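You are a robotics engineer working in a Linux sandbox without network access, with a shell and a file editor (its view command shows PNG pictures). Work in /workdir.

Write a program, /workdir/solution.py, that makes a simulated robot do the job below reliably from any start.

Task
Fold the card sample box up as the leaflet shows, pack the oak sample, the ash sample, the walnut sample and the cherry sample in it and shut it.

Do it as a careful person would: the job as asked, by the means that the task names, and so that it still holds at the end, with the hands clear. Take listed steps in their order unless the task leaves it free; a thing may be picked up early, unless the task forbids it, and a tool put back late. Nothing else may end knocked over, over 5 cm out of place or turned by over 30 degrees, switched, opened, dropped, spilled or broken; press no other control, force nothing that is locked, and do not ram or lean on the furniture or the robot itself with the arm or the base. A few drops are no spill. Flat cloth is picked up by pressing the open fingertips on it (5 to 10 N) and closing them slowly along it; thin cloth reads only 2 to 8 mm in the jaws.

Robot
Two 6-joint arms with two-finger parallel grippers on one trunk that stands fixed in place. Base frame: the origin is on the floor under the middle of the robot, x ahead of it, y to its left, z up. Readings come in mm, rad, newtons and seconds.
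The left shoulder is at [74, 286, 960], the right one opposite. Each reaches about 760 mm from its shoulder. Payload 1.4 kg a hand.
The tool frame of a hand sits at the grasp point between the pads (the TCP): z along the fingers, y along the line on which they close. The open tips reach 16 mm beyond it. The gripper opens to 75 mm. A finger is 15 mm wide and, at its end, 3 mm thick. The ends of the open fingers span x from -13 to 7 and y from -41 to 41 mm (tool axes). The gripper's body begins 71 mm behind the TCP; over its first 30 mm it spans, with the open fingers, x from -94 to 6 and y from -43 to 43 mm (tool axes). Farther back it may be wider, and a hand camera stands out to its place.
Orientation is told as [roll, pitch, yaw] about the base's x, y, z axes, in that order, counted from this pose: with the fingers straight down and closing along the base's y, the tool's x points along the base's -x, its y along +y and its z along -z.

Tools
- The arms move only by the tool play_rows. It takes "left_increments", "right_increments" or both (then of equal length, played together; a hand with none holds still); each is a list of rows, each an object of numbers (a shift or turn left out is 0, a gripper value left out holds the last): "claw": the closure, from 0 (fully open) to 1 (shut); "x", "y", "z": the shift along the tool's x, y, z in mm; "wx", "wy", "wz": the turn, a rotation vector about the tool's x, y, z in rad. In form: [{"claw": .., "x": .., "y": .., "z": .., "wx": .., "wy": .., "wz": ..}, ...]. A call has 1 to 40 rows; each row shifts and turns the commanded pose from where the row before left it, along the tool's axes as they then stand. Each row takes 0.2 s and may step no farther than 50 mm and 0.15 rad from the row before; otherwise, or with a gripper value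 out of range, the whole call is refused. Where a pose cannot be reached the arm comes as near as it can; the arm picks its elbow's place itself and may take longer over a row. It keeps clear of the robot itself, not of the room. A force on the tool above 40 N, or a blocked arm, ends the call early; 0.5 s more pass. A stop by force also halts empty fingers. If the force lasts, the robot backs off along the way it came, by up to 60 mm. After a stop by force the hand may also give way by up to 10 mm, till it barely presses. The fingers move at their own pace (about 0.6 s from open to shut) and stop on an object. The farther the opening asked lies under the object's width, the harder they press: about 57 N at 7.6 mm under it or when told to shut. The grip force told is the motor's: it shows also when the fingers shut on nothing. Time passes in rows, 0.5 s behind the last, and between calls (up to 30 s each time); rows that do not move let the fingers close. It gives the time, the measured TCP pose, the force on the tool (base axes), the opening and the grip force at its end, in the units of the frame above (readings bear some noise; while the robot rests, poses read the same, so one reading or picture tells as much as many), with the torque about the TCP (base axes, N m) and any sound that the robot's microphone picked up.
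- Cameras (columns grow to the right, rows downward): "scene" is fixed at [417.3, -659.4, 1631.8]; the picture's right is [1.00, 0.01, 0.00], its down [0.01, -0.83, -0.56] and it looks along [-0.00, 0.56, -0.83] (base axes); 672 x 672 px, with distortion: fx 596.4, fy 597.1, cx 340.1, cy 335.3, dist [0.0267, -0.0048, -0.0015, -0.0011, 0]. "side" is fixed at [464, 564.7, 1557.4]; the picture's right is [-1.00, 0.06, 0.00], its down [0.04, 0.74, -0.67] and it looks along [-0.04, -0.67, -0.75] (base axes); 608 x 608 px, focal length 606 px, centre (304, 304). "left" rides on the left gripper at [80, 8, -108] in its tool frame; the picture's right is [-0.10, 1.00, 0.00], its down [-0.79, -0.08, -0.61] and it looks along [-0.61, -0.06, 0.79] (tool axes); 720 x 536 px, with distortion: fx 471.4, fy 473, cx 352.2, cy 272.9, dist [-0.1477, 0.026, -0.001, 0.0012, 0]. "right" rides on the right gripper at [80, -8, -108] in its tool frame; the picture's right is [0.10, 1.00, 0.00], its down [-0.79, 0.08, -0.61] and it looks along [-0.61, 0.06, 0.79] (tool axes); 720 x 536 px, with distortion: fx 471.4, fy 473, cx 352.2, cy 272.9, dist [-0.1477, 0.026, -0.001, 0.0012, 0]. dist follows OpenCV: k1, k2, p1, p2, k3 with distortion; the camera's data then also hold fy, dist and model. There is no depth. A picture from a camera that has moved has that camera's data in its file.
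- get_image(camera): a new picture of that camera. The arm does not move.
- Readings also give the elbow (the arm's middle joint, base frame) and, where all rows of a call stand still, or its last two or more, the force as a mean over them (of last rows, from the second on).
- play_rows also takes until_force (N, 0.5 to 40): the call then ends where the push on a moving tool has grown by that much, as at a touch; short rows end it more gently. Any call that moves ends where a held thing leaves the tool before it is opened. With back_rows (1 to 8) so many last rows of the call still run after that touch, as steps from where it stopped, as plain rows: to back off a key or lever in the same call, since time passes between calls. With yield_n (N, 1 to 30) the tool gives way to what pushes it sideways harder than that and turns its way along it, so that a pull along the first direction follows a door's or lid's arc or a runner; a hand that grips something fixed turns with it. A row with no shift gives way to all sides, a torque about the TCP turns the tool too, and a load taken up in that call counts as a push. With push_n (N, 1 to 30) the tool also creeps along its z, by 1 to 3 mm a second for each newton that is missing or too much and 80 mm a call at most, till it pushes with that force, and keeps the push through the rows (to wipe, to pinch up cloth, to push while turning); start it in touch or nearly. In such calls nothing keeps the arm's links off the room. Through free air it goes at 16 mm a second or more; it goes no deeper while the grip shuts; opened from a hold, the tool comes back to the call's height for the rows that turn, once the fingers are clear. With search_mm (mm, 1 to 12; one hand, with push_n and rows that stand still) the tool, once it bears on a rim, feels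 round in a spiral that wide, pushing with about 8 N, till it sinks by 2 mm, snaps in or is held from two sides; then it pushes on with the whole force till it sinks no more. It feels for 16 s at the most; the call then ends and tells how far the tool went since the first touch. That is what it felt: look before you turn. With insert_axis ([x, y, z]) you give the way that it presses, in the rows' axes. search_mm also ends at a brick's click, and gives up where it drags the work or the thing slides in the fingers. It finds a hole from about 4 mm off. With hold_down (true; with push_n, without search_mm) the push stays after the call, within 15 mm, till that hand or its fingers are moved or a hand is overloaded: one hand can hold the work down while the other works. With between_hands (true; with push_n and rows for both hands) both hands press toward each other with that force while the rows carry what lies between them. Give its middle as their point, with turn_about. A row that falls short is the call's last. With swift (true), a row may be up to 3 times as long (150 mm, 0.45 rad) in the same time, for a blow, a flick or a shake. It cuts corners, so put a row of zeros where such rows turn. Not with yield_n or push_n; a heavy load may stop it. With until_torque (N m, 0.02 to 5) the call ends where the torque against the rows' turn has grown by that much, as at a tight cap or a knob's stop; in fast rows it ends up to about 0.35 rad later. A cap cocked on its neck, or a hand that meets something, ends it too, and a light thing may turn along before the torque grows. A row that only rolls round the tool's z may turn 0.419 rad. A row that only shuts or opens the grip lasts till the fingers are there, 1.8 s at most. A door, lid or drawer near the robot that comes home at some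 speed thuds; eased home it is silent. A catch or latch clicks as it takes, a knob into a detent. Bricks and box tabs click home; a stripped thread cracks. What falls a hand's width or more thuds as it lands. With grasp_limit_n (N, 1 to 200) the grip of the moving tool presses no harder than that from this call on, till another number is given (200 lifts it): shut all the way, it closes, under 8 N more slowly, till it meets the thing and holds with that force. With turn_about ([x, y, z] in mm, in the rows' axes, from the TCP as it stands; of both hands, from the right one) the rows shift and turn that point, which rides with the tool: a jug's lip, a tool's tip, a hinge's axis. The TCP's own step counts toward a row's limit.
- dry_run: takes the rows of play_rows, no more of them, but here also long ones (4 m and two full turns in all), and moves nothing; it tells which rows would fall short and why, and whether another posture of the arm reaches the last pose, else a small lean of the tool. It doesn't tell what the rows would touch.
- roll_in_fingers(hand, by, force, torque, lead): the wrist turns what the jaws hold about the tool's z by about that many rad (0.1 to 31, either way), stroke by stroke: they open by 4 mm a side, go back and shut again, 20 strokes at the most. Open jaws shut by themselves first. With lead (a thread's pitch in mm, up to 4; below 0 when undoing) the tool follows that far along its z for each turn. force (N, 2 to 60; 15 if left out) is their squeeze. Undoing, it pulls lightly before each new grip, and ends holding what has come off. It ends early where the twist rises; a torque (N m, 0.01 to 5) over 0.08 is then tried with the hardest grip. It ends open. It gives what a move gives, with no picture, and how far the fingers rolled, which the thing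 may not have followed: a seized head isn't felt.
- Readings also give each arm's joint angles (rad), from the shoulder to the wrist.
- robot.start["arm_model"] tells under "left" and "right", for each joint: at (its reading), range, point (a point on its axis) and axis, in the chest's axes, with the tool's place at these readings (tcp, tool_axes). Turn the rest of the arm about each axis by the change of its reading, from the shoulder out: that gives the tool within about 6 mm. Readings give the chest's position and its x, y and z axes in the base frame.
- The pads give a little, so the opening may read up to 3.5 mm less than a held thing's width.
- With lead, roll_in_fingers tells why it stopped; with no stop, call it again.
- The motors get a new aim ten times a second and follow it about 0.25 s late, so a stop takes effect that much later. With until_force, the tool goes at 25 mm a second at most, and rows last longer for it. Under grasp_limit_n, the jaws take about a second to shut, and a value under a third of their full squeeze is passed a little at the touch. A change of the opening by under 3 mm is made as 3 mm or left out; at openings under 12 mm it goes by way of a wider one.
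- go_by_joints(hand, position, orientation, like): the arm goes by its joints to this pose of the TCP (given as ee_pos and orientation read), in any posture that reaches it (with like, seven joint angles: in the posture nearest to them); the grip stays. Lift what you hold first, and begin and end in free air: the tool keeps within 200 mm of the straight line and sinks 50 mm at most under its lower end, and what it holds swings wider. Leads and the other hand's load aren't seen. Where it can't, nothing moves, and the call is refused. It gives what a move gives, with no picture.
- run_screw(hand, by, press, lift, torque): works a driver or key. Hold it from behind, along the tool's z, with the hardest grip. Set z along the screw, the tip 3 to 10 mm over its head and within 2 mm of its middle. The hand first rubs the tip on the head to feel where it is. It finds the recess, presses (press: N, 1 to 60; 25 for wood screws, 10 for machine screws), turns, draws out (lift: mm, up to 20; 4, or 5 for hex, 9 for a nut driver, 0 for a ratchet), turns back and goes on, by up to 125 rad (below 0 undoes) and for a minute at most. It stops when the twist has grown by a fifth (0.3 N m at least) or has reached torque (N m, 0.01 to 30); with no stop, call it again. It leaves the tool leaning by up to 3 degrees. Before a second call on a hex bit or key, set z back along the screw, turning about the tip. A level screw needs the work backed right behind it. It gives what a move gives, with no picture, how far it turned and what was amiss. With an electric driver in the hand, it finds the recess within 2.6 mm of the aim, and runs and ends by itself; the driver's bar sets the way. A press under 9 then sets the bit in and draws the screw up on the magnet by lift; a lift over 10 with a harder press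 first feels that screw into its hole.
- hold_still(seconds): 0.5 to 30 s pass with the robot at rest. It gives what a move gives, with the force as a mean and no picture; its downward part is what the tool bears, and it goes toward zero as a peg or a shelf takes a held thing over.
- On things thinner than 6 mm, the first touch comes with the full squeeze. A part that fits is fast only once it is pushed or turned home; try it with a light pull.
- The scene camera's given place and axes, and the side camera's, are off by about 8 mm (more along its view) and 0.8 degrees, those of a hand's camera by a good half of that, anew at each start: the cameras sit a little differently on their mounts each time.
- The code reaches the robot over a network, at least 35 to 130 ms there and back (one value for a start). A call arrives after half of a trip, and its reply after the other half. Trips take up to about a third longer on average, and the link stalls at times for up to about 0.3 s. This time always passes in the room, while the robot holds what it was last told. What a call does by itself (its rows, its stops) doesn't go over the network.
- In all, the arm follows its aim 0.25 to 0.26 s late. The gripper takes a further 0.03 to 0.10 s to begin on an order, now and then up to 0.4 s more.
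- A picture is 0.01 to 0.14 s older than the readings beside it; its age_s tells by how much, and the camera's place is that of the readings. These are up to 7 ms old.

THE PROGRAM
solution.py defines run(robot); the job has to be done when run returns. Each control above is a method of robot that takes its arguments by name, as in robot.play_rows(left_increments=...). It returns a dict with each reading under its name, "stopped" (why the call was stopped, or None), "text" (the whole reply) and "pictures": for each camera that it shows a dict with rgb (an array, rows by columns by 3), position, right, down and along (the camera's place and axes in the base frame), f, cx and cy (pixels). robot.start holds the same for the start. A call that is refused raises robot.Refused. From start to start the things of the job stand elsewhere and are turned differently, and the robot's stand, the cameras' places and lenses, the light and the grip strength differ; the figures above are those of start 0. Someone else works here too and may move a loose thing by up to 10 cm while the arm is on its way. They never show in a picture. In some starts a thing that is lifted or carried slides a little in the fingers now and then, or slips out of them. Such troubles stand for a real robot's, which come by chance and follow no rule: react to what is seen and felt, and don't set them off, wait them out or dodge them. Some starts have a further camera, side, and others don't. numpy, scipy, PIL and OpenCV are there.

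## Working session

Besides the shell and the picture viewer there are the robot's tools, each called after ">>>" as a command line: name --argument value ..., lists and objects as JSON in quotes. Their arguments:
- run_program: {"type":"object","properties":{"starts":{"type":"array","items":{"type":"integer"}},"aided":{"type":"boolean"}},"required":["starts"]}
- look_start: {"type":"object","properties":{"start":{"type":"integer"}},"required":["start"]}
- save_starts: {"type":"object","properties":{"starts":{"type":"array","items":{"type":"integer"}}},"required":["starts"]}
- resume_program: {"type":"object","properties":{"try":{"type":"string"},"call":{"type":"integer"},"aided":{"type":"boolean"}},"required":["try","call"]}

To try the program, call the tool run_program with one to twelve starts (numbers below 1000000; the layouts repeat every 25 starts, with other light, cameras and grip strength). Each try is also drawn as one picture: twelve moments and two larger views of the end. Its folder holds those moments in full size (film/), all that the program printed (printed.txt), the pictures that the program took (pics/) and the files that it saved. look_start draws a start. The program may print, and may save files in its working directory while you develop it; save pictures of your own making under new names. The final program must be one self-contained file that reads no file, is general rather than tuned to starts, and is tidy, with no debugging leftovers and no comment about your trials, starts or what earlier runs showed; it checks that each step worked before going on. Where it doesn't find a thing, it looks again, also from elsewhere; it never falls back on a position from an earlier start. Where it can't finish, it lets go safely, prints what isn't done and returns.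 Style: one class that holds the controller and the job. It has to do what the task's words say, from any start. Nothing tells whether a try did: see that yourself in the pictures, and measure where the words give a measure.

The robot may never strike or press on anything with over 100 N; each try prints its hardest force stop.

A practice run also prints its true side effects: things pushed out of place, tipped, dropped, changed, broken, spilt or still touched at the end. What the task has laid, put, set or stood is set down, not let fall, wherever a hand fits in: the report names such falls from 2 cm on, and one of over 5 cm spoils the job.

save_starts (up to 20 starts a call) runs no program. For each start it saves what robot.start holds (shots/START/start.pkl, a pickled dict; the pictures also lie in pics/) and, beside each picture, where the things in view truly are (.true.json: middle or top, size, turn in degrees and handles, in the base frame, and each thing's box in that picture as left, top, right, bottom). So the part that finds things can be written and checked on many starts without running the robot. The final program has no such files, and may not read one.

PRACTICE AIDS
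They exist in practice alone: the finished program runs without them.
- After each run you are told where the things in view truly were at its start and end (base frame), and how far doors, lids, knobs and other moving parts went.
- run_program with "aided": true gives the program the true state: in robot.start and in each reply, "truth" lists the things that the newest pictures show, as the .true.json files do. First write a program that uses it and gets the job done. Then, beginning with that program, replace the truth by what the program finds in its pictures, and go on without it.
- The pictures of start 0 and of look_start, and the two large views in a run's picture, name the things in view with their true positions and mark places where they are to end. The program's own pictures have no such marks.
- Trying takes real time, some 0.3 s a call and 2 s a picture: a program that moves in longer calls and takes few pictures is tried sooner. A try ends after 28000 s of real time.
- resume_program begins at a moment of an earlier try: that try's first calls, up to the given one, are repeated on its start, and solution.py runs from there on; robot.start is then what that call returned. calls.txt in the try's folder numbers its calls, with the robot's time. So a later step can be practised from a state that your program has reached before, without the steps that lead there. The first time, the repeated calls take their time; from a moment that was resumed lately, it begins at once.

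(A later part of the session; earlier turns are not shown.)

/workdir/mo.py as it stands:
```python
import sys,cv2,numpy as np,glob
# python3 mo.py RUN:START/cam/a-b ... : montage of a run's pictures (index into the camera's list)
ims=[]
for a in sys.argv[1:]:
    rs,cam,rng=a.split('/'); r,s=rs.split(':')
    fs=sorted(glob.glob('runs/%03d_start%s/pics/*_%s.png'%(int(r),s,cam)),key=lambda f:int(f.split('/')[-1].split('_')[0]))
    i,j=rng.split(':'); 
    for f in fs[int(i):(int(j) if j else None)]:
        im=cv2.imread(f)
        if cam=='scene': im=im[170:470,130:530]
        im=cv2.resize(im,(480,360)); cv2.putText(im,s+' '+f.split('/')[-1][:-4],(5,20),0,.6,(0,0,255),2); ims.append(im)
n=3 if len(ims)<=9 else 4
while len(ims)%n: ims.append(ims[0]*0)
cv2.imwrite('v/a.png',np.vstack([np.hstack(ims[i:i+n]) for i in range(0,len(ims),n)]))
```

View /workdir/v/a.png

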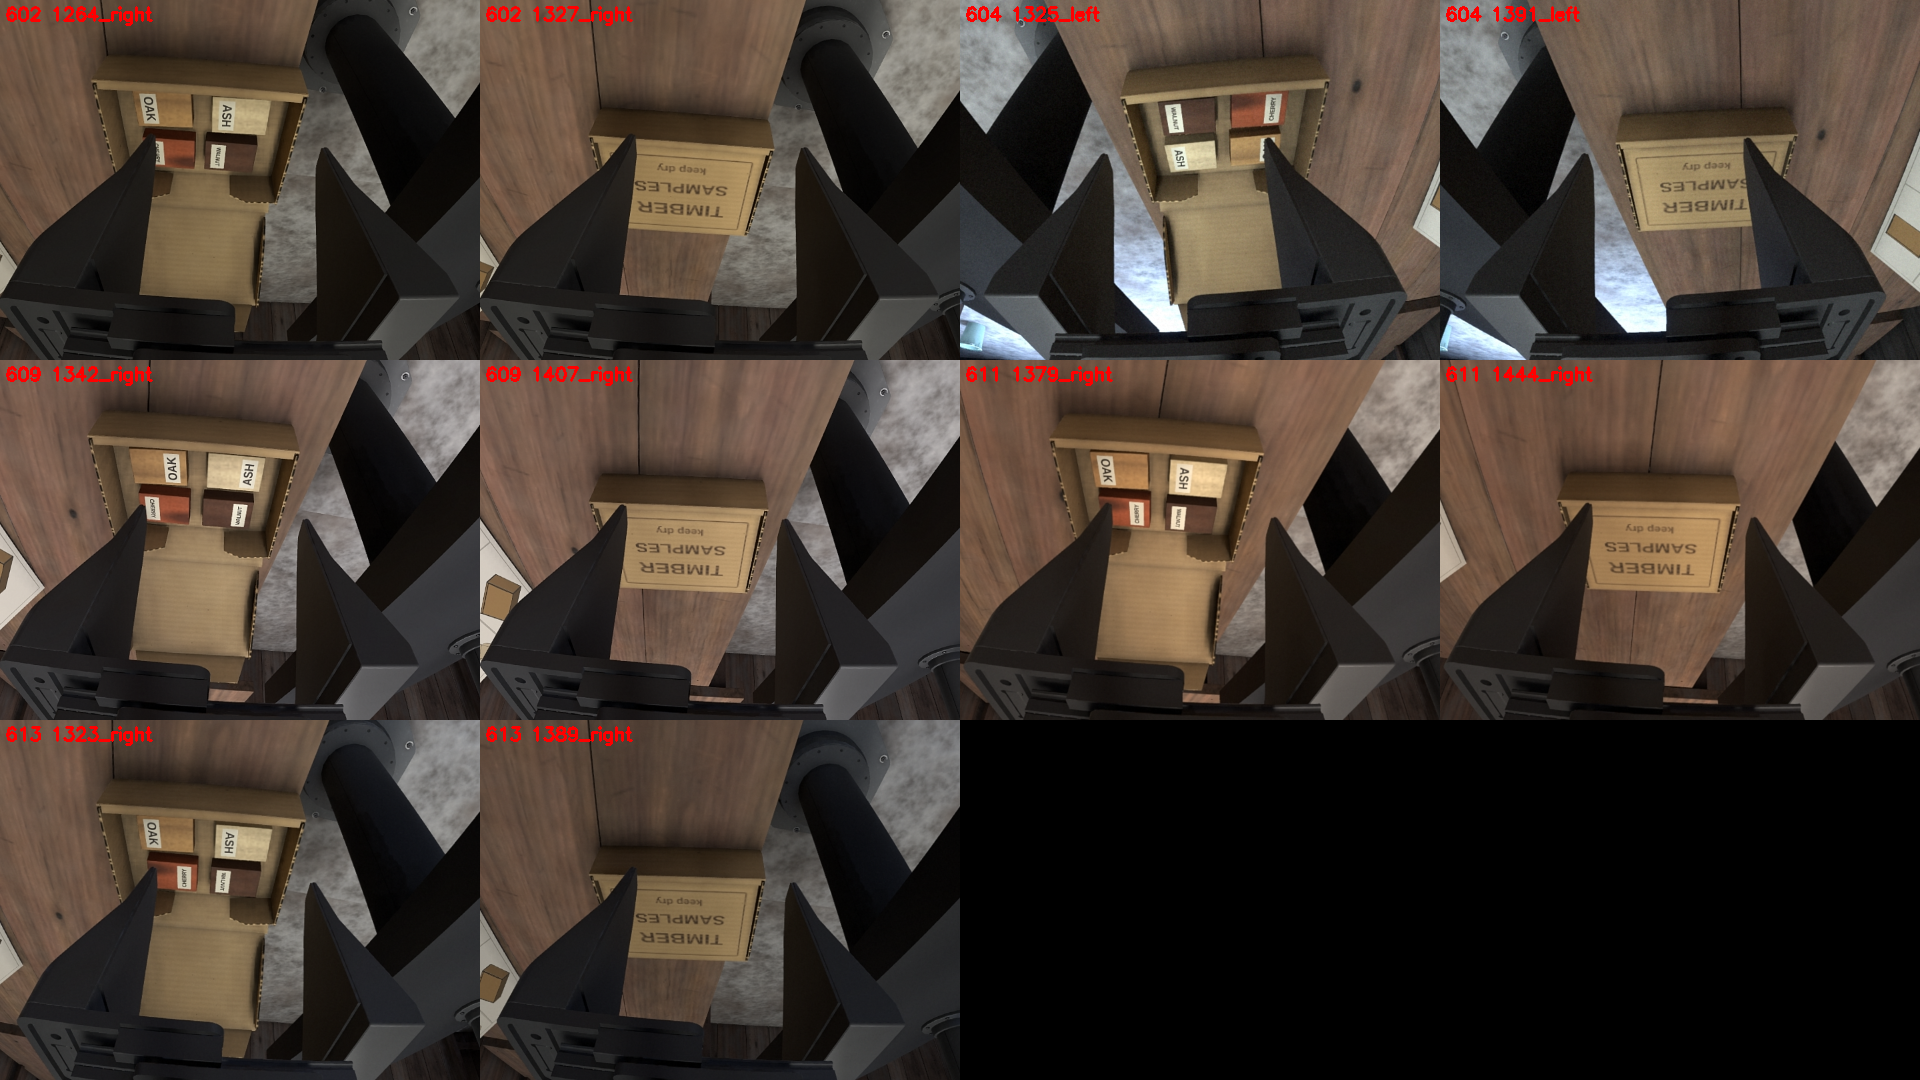

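>>> run_program --starts '[700,605,614,617,618,620]'

```text
start 700: the program ran to its end; ended at 2156 s after 1343 calls; force stops 0; side effects: none; picture: runs/090_start700/film.png
truly, at the start (base frame, mm): card sample box middle [395.0, -117.0, 741.0], turned -24.0 degrees; oak sample middle [530.0, -312.0, 748.0], turned 42.0 degrees; card sample box inside top [396.0, -116.0, 743.0], turned -24.0 degrees; ash sample middle [514.0, -468.0, 748.0], turned -172.0 degrees; walnut sample middle [365.0, 234.0, 748.0], turned -86.0 degrees; cherry sample middle [460.0, 254.0, 748.0], turned -89.0 degrees; card sample box wall top middle [343.0, -235.0, 741.0], turned to -0.0 degrees (shut 90.0, open 0.0); card sample box inner wall middle [332.0, -259.0, 741.0], turned to 0.0 degrees (shut 90.0, open 0.0); card sample box front wall middle [354.0, -210.0, 741.0], turned to -0.0 degrees (shut 90.0, open 0.0); card sample box left back ear middle [329.0, 21.0, 741.0], turned to 0.0 degrees (shut 90.0, open 0.0); card sample box right front ear middle [459.0, -258.0, 741.0], turned to -0.0 degrees (shut 90.0, open 0.0); card sample box left side middle [289.0, -71.0, 741.0], turned to 0.0 degrees (shut 90.0, open 0.0); card sample box left lid wing middle [379.0, 108.0, 741.0], turned to 0.0 degrees (shut 90.0, open 0.0); card sample box left front ear middle [248.0, -165.0, 741.0], turned to -0.0 degrees (shut 90.0, open 0.0); card sample box right side middle [501.0, -164.0, 741.0], turned to 0.0 degrees (shut 90.0, open 0.0); card sample box back wall middle [435.0, -25.0, 741.0], turned to -0.0 degrees (shut 90.0, open 0.0)
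truly, at the end (base frame, mm): card sample box middle [392.0, -104.0, 741.0], turned 4.0 degrees; card sample box wall top middle [396.0, -177.0, 790.0], turned to 87.6 degrees (shut 90.0, open 0.0); card sample box front wall middle [397.0, -180.0, 766.0], turned to 89.4 degrees (shut 90.0, open 0.0); card sample box inner wall middle [396.0, -173.0, 766.0], turned to 91.6 degrees (shut 90.0, open 0.0); card sample box lid middle [391.0, -97.0, 787.0], turned to 94.7 degrees (shut 90.0, open 0.0); card sample box left side middle [300.0, -110.0, 766.0], turned to 89.7 degrees (shut 90.0, open 0.0); card sample box left lid wing middle [306.0, -104.0, 768.0], turned to 95.0 degrees (shut 90.0, open 0.0); card sample box back wall middle [387.0, -26.0, 766.0], turned to 87.5 degrees (shut 90.0, open 0.0); card sample box right side middle [483.0, -98.0, 766.0], turned to 89.7 degrees (shut 90.0, open 0.0)
truly, parts that move: card sample box wall top turns from 90 (shut) to 0 (open) degrees: -0 at the start, -0.6 to 88.9 on the way, 87.6 at the end; card sample box inner wall turns from 90 (shut) to 0 (open) degrees: 0 at the start, 0 to 127.9 on the way, 91.6 at the end; card sample box front wall turns from 90 (shut) to 0 (open) degrees: -0 at the start, -0.1 to 90.6 on the way, 89.4 at the end; card sample box left back ear turns from 90 (shut) to 0 (open) degrees: 0 at the start, -36.1 to 158.8 on the way, 89.4 at the end; card sample box right front ear turns from 90 (shut) to 0 (open) degrees: -0 at the start, -16.5 to 163.3 on the way, 89.6 at the end; card sample box left side turns from 90 (shut) to 0 (open) degrees: 0 at the start, 0 to 149.2 on the way, 89.7 at the end; card sample box left lid wing turns from 90 (shut) to 0 (open) degrees: 0 at the start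, 0 to 172 on the way, 95 at the end; card sample box left front ear turns from 90 (shut) to 0 (open) degrees: -0 at the start, -36.2 to 158.3 on the way, 89.6 at the end
The box is folded, packed and shut.

start 605: the program ran to its end; ended at 2158 s after 1285 calls; force stops 0; side effects: none; picture: runs/090_start605/film.png
truly, at the start (base frame, mm): card sample box middle [461.0, -126.0, 741.0], turned -27.0 degrees; oak sample middle [586.0, -474.0, 748.0], turned 112.0 degrees; card sample box inside top [462.0, -125.0, 743.0], turned -27.0 degrees; ash sample middle [533.0, -375.0, 748.0], turned 38.0 degrees; walnut sample middle [405.0, 203.0, 748.0], turned 171.0 degrees; cherry sample middle [630.0, 284.0, 748.0], turned -57.0 degrees; card sample box inner wall middle [392.0, -265.0, 741.0], turned to 0.0 degrees (shut 90.0, open 0.0); card sample box wall top middle [404.0, -241.0, 741.0], turned to -0.0 degrees (shut 90.0, open 0.0); card sample box front wall middle [416.0, -216.0, 741.0], turned to -0.0 degrees (shut 90.0, open 0.0); card sample box left front ear middle [312.0, -166.0, 741.0], turned to -0.0 degrees (shut 90.0, open 0.0); card sample box left back ear middle [403.0, 15.0, 741.0], turned to 0.0 degrees (shut 90.0, open 0.0); card sample box left side middle [358.0, -74.0, 741.0], turned to 0.0 degrees (shut 90.0, open 0.0); card sample box right front ear middle [518.0, -270.0, 741.0], turned to -0.0 degrees (shut 90.0, open 0.0); card sample box left lid wing middle [457.0, 99.0, 741.0], turned to 0.0 degrees (shut 90.0, open 0.0); card sample box right side middle [565.0, -178.0, 741.0], turned to 0.0 degrees (shut 90.0, open 0.0); card sample box back wall middle [507.0, -36.0, 741.0], turned to -0.0 degrees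 (shut 90.0, open 0.0)
truly, at the end (base frame, mm): card sample box middle [392.0, -100.0, 741.0], turned 3.0 degrees; card sample box wall top middle [396.0, -173.0, 790.0], turned to 87.2 degrees (shut 90.0, open 0.0); card sample box front wall middle [396.0, -177.0, 766.0], turned to 89.4 degrees (shut 90.0, open 0.0); card sample box inner wall middle [396.0, -169.0, 766.0], turned to 91.9 degrees (shut 90.0, open 0.0); card sample box lid flap middle [396.0, -165.0, 763.0], turned to 84.6 degrees (shut 90.0, open 0.0); card sample box lid middle [392.0, -93.0, 786.0], turned to 95.1 degrees (shut 90.0, open 0.0); card sample box left side middle [301.0, -104.0, 766.0], turned to 89.7 degrees (shut 90.0, open 0.0); card sample box back wall middle [389.0, -22.0, 766.0], turned to 87.6 degrees (shut 90.0, open 0.0); card sample box left lid wing middle [305.0, -99.0, 768.0], turned to 90.1 degrees (shut 90.0, open 0.0); card sample box right lid wing middle [477.0, -91.0, 768.0], turned to 96.6 degrees (shut 90.0, open 0.0); card sample box right side middle [484.0, -95.0, 766.0], turned to 89.7 degrees (shut 90.0, open 0.0)
truly, parts that move: card sample box inner wall turns from 90 (shut) to 0 (open) degrees: 0 at the start, 0 to 127.5 on the way, 91.9 at the end; card sample box wall top turns from 90 (shut) to 0 (open) degrees: -0 at the start, -0.5 to 88.7 on the way, 87.2 at the end; card sample box front wall turns from 90 (shut) to 0 (open) degrees: -0 at the start, -0.1 to 90.6 on the way, 89.4 at the end; card sample box left front ear turns from 90 (shut) to 0 (open) degrees: -0 at the start, -39.6 to 159.8 on the way, 89.6 at the end; card sample box left back ear turns from 90 (shut) to 0 (open) degrees: 0 at the start, -39.6 to 157.6 on the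 way, 89.6 at the end; card sample box left side turns from 90 (shut) to 0 (open) degrees: 0 at the start, 0 to 150 on the way, 89.7 at the end; card sample box right front ear turns from 90 (shut) to 0 (open) degrees: -0 at the start, -16.3 to 162.7 on the way, 89.6 at the end; card sample box left lid wing turns from 90 (shut) to 0 (open) degrees: 0 at the start, 0 to 169.3 on the way, 90.1 at the end
The box is folded, packed and shut.

start 614: the program ran to its end; ended at 2040 s after 1237 calls; force stops 0; side effects: none; picture: runs/090_start614/film.png
truly, at the start (base frame, mm): card sample box middle [466.0, -101.0, 741.0], turned 44.0 degrees; oak sample middle [475.0, -405.0, 748.0], turned 70.0 degrees; card sample box inside top [465.0, -100.0, 743.0], turned 44.0 degrees; ash sample middle [372.0, -536.0, 748.0], turned 75.0 degrees; walnut sample middle [528.0, 223.0, 748.0], turned 65.0 degrees; cherry sample middle [632.0, 124.0, 748.0], turned 76.0 degrees; card sample box lid flap middle [266.0, 105.0, 741.0], turned to 0.0 degrees (shut 90.0, open 0.0); card sample box lid middle [330.0, 40.0, 741.0], turned to -0.0 degrees (shut 90.0, open 0.0); card sample box left side middle [383.0, -182.0, 741.0], turned to 0.0 degrees (shut 90.0, open 0.0); card sample box left lid wing middle [252.0, -31.0, 741.0], turned to 0.0 degrees (shut 90.0, open 0.0); card sample box left back ear middle [314.0, -110.0, 741.0], turned to 0.0 degrees (shut 90.0, open 0.0); card sample box right lid wing middle [403.0, 115.0, 741.0], turned to 0.0 degrees (shut 90.0, open 0.0); card sample box left front ear middle [454.0, -255.0, 741.0], turned to -0.0 degrees (shut 90.0, open 0.0); card sample box back wall middle [396.0, -29.0, 741.0], turned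 to -0.0 degrees (shut 90.0, open 0.0); card sample box right back ear middle [479.0, 51.0, 741.0], turned to 0.0 degrees (shut 90.0, open 0.0); card sample box front wall middle [536.0, -174.0, 741.0], turned to -0.0 degrees (shut 90.0, open 0.0)
truly, at the end (base frame, mm): card sample box middle [397.0, -105.0, 741.0], turned 6.0 degrees; card sample box wall top middle [405.0, -178.0, 790.0], turned to 88.6 degrees (shut 90.0, open 0.0); card sample box front wall middle [405.0, -181.0, 766.0], turned to 89.4 degrees (shut 90.0, open 0.0); card sample box inner wall middle [404.0, -174.0, 766.0], turned to 90.5 degrees (shut 90.0, open 0.0); card sample box lid middle [396.0, -98.0, 787.0], turned to 94.5 degrees (shut 90.0, open 0.0); card sample box left side middle [306.0, -115.0, 766.0], turned to 89.7 degrees (shut 90.0, open 0.0); card sample box left lid wing middle [311.0, -109.0, 769.0], turned to 94.6 degrees (shut 90.0, open 0.0); card sample box back wall middle [388.0, -27.0, 766.0], turned to 87.5 degrees (shut 90.0, open 0.0); card sample box right lid wing middle [480.0, -91.0, 769.0], turned to 97.5 degrees (shut 90.0, open 0.0); card sample box right side middle [488.0, -94.0, 766.0], turned to 89.7 degrees (shut 90.0, open 0.0); sample box leaflet middle [796.0, -230.0, 873.0], turned -104.0 degrees
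truly, parts that move: card sample box lid flap turns from 90 (shut) to 0 (open) degrees: 0 at the start, 0 to 119.7 on the way, 85.2 at the end; card sample box lid turns from 90 (shut) to 0 (open) degrees: -0 at the start, -2.6 to 95 on the way, 94.5 at the end; card sample box left side turns from 90 (shut) to 0 (open) degrees: 0 at the start, 0 to 149.2 on the way, 89.7 at the end; card sample box left lid wing turns from 90 (shut) to 0 (open) degrees: 0 at the start, 0 to 168.4 on the way, 94.6 at the end; card sample box left back ear turns from 90 (shut) to 0 (open) degrees: 0 at the start, -36.1 to 157.6 on the way, 89.4 at the end; card sample box right lid wing turns from 90 (shut) to 0 (open) degrees: 0 at the start, 0 to 172 on the way, 97.5 at the end; card sample box left front ear turns from 90 (shut) to 0 (open) degrees: -0 at the start, -36.1 to 158 on the way, 89.6 at the end; card sample box back wall turns from 90 (shut) to 0 (open) degrees: -0 at the start, -0.1 to 90.5 on the way, 87.5 at the end
The box is folded, packed and shut.

start 617: the program ran to its end; ended at 2235 s after 1360 calls; force stops 0; side effects: none; picture: runs/090_start617/film.png
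truly, at the start (base frame, mm): card sample box middle [445.0, -144.0, 741.0], turned 20.0 degrees; oak sample middle [361.0, -535.0, 748.0], turned -30.0 degrees; card sample box inside top [445.0, -143.0, 743.0], turned 20.0 degrees; ash sample middle [480.0, -516.0, 748.0], turned -2.0 degrees; walnut sample middle [485.0, 396.0, 748.0], turned -68.0 degrees; cherry sample middle [433.0, 237.0, 748.0], turned 118.0 degrees; card sample box left lid wing middle [277.0, 6.0, 741.0], turned to 0.0 degrees (shut 90.0, open 0.0); card sample box lid flap middle [346.0, 125.0, 741.0], turned to 0.0 degrees (shut 90.0, open 0.0); card sample box lid middle [377.0, 40.0, 741.0], turned to 0.0 degrees (shut 90.0, open 0.0); card sample box left back ear middle [302.0, -90.0, 741.0], turned to 0.0 degrees (shut 90.0, open 0.0); card sample box left side middle [337.0, -184.0, 741.0], turned to 0.0 degrees (shut 90.0, open 0.0); card sample box left front ear middle [372.0, -280.0, 741.0], turned to -0.0 degrees (shut 90.0, open 0.0); card sample box back wall middle [410.0, -50.0, 741.0], turned to -0.0 degrees (shut 90.0, open 0.0); card sample box right lid wing middle [475.0, 79.0, 741.0], turned to 0.0 degrees (shut 90.0, open 0.0); card sample box front wall middle [480.0, -239.0, 741.0], turned to -0.0 degrees (shut 90.0, open 0.0); card sample box wall top middle [489.0, -265.0, 741.0], turned to -0.0 degrees (shut 90.0, open 0.0)
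truly, at the end (base frame, mm): card sample box middle [399.0, -110.0, 741.0], turned 6.0 degrees; card sample box wall top middle [406.0, -184.0, 790.0], turned to 88.4 degrees (shut 90.0, open 0.0); card sample box front wall middle [407.0, -187.0, 766.0], turned to 89.4 degrees (shut 90.0, open 0.0); card sample box inner wall middle [406.0, -180.0, 766.0], turned to 90.7 degrees (shut 90.0, open 0.0); card sample box lid middle [398.0, -103.0, 786.0], turned to 94.8 degrees (shut 90.0, open 0.0); card sample box left side middle [308.0, -120.0, 766.0], turned to 89.7 degrees (shut 90.0, open 0.0); card sample box left lid wing middle [313.0, -114.0, 768.0], turned to 94.9 degrees (shut 90.0, open 0.0); card sample box back wall middle [391.0, -33.0, 766.0], turned to 87.6 degrees (shut 90.0, open 0.0); card sample box right lid wing middle [483.0, -97.0, 768.0], turned to 96.9 degrees (shut 90.0, open 0.0); card sample box right side middle [490.0, -101.0, 766.0], turned to 89.7 degrees (shut 90.0, open 0.0); sample box leaflet middle [717.0, -194.0, 873.0], turned -91.0 degrees
truly, parts that move: card sample box left lid wing turns from 90 (shut) to 0 (open) degrees: 0 at the start, 0 to 171.3 on the way, 94.9 at the end; card sample box lid flap turns from 90 (shut) to 0 (open) degrees: 0 at the start, 0 to 116.9 on the way, 84.8 at the end; card sample box lid turns from 90 (shut) to 0 (open) degrees: 0 at the start, -2.7 to 95 on the way, 94.8 at the end; card sample box left back ear turns from 90 (shut) to 0 (open) degrees: 0 at the start, -25.5 to 165.7 on the way, 89.4 at the end; card sample box left side turns from 90 (shut) to 0 (open) degrees: 0 at the start, 0 to 145.9 on the way, 89.7 at the end; card sample box left front ear turns from 90 (shut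) to 0 (open) degrees: -0 at the start, -25.5 to 162.2 on the way, 89.6 at the end; card sample box back wall turns from 90 (shut) to 0 (open) degrees: -0 at the start, -0 to 90.5 on the way, 87.6 at the end; card sample box right lid wing turns from 90 (shut) to 0 (open) degrees: 0 at the start, 0 to 172 on the way, 96.9 at the end
The box is folded, packed and shut.

start 618: the program ran to its end; ended at 2073 s after 1298 calls; force stops 1, the hardest at 40 N; side effects: none; picture: runs/090_start618/film.png
truly, at the start (base frame, mm): card sample box middle [508.0, 30.0, 741.0], turned 168.0 degrees; oak sample middle [356.0, -604.0, 748.0], turned -120.0 degrees; card sample box inside top [508.0, 28.0, 743.0], turned 168.0 degrees; ash sample middle [402.0, -481.0, 748.0], turned 2.0 degrees; walnut sample middle [313.0, -42.0, 748.0], turned -169.0 degrees; cherry sample middle [676.0, 231.0, 748.0], turned 70.0 degrees; card sample box right lid wing middle [364.0, -143.0, 741.0], turned to 0.0 degrees (shut 90.0, open 0.0); card sample box lid flap middle [448.0, -251.0, 741.0], turned to 0.0 degrees (shut 90.0, open 0.0); card sample box lid middle [467.0, -162.0, 741.0], turned to 0.0 degrees (shut 90.0, open 0.0); card sample box right back ear middle [374.0, -44.0, 741.0], turned to 0.0 degrees (shut 90.0, open 0.0); card sample box back wall middle [487.0, -69.0, 741.0], turned to -0.0 degrees (shut 90.0, open 0.0); card sample box left lid wing middle [570.0, -187.0, 741.0], turned to 0.0 degrees (shut 90.0, open 0.0); card sample box right front ear middle [416.0, 154.0, 741.0], turned to -0.0 degrees (shut 90.0, open 0.0); card sample box right side middle [395.0, 54.0, 741.0], turned to 0.0 degrees (shut 90.0, open 0.0); card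 sample box left back ear middle [600.0, -92.0, 741.0], turned to 0.0 degrees (shut 90.0, open 0.0); card sample box inner wall middle [540.0, 182.0, 741.0], turned to 0.0 degrees (shut 90.0, open 0.0)
truly, at the end (base frame, mm): card sample box middle [394.0, 109.0, 741.0], turned 174.0 degrees; card sample box wall top middle [402.0, 182.0, 790.0], turned to 88.0 degrees (shut 90.0, open 0.0); card sample box front wall middle [402.0, 185.0, 766.0], turned to 89.4 degrees (shut 90.0, open 0.0); card sample box inner wall middle [402.0, 178.0, 766.0], turned to 91.1 degrees (shut 90.0, open 0.0); card sample box lid flap middle [401.0, 174.0, 763.0], turned to 84.6 degrees (shut 90.0, open 0.0); card sample box lid middle [394.0, 102.0, 786.0], turned to 95.1 degrees (shut 90.0, open 0.0); card sample box right side middle [303.0, 118.0, 766.0], turned to 89.7 degrees (shut 90.0, open 0.0); card sample box right lid wing middle [308.0, 113.0, 768.0], turned to 90.6 degrees (shut 90.0, open 0.0); card sample box back wall middle [386.0, 32.0, 766.0], turned to 87.6 degrees (shut 90.0, open 0.0); card sample box left side middle [486.0, 99.0, 766.0], turned to 89.7 degrees (shut 90.0, open 0.0)
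truly, parts that move: card sample box right lid wing turns from 90 (shut) to 0 (open) degrees: 0 at the start, 0 to 167.8 on the way, 90.6 at the end; card sample box lid flap turns from 90 (shut) to 0 (open) degrees: 0 at the start, 0 to 112.8 on the way, 84.6 at the end; card sample box lid turns from 90 (shut) to 0 (open) degrees: 0 at the start, -1.7 to 95.1 on the way, 95.1 at the end; card sample box right back ear turns from 90 (shut) to 0 (open) degrees: 0 at the start, -37.2 to 158 on the way, 89.6 at the end; card sample box back wall turns from 90 (shut) to 0 (open) degrees: -0 at the start, -0.1 to 90.5 on the way, 87.6 at the end; card sample box left lid wing turns from 90 (shut) to 0 (open) degrees: 0 at the start, 0 to 171.9 on the way, 95 at the end; card sample box right front ear turns from 90 (shut) to 0 (open) degrees: -0 at the start, -37.3 to 159.2 on the way, 89.6 at the end; card sample box right side turns from 90 (shut) to 0 (open) degrees: 0 at the start, 0 to 149.4 on the way, 89.7 at the end
Stopped while creasing the near side: stopped in row 1 (left hand): the force on the tool passed its limit at 40 N (the readings are from after the stop); the commanded pose is now the measured one
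The box is folded, packed and shut.

start 620: the program ran to its end; ended at 2186 s after 1344 calls; force stops 0; side effects: none; picture: runs/090_start620/film.png
truly, at the start (base frame, mm): card sample box middle [453.0, -221.0, 741.0], turned 0.0 degrees; oak sample middle [454.0, -592.0, 748.0], turned 21.0 degrees; card sample box inside top [453.0, -220.0, 743.0], turned 0.0 degrees; ash sample middle [677.0, -409.0, 748.0], turned 165.0 degrees; walnut sample middle [429.0, 338.0, 748.0], turned -95.0 degrees; cherry sample middle [535.0, 317.0, 748.0], turned -140.0 degrees; card sample box left side middle [337.0, -222.0, 741.0], turned to 0.0 degrees (shut 90.0, open 0.0); card sample box left front ear middle [338.0, -324.0, 741.0], turned to -0.0 degrees (shut 90.0, open 0.0); card sample box left back ear middle [337.0, -121.0, 741.0], turned to 0.0 degrees (shut 90.0, open 0.0); card sample box front wall middle [453.0, -322.0, 741.0], turned to -0.0 degrees (shut 90.0, open 0.0); card sample box wall top middle [453.0, -349.0, 741.0], turned to -0.0 degrees (shut 90.0, open 0.0); card sample box inner wall middle [453.0, -376.0, 741.0], turned to 0.0 degrees (shut 90.0, open 0.0); card sample box back wall middle [453.0, -120.0, 741.0], turned to -0.0 degrees (shut 90.0, open 0.0); card sample box left lid wing middle [347.0, -22.0, 741.0], turned to 0.0 degrees (shut 90.0, open 0.0); card sample box right side middle [569.0, -221.0, 741.0], turned to 0.0 degrees (shut 90.0, open 0.0); card sample box lid middle [452.0, -25.0, 741.0], turned to 0.0 degrees (shut 90.0, open 0.0)
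truly, at the end (base frame, mm): card sample box middle [400.0, -104.0, 741.0], turned 6.0 degrees; card sample box wall top middle [407.0, -177.0, 790.0], turned to 88.2 degrees (shut 90.0, open 0.0); card sample box front wall middle [408.0, -181.0, 766.0], turned to 89.4 degrees (shut 90.0, open 0.0); card sample box inner wall middle [407.0, -174.0, 766.0], turned to 90.9 degrees (shut 90.0, open 0.0); card sample box lid middle [399.0, -97.0, 787.0], turned to 94.7 degrees (shut 90.0, open 0.0); card sample box left side middle [309.0, -113.0, 766.0], turned to 89.7 degrees (shut 90.0, open 0.0); card sample box left lid wing middle [314.0, -108.0, 768.0], turned to 94.1 degrees (shut 90.0, open 0.0); card sample box back wall middle [392.0, -27.0, 766.0], turned to 87.5 degrees (shut 90.0, open 0.0); card sample box right side middle [491.0, -95.0, 766.0], turned to 89.7 degrees (shut 90.0, open 0.0)
truly, parts that move: card sample box left side turns from 90 (shut) to 0 (open) degrees: 0 at the start, 0 to 147.3 on the way, 89.7 at the end; card sample box left front ear turns from 90 (shut) to 0 (open) degrees: -0 at the start, -28.7 to 161.8 on the way, 89.6 at the end; card sample box left back ear turns from 90 (shut) to 0 (open) degrees: 0 at the start, -28.6 to 159 on the way, 89.4 at the end; card sample box front wall turns from 90 (shut) to 0 (open) degrees: -0 at the start, -0.1 to 90.6 on the way, 89.4 at the end; card sample box wall top turns from 90 (shut) to 0 (open) degrees: -0 at the start, -0.5 to 89.4 on the way, 88.2 at the end; card sample box inner wall turns from 90 (shut) to 0 (open) degrees: 0 at the start, 0 to 126.3 on the way, 90.9 at the end; card sample box back wall turns from 90 (shut) to 0 (open) degrees: -0 at the start, -0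 to 90.5 on the way, 87.5 at the end; card sample box left lid wing turns from 90 (shut) to 0 (open) degrees: 0 at the start, 0 to 169.3 on the way, 94.1 at the end
Stopped while packing the ash sample: the ash sample is not in the jaws
The box is folded, packed and shut.
```

```bash
cd /workdir; grep -H . runs/090_start*/printed.txt | cut -c1-140; python3 mo.py 90:700/right/-2: 90:605/right/-2: 90:614/right/-2: 90:617/right/-2: 90:618/left/-2: 90:620/right/-2:
```

```text
runs/090_start605/printed.txt:The box is folded, packed and shut.
runs/090_start614/printed.txt:The box is folded, packed and shut.
runs/090_start617/printed.txt:The box is folded, packed and shut.
runs/090_start618/printed.txt:Stopped while creasing the near side: stopped in row 1 (left hand): the force on the tool passed its limit at 
runs/090_start618/printed.txt:The box is folded, packed and shut.
runs/090_start620/printed.txt:Stopped while packing the ash sample: the ash sample is not in the jaws
runs/090_start620/printed.txt:The box is folded, packed and shut.
runs/090_start700/printed.txt:The box is folded, packed and shut.
```

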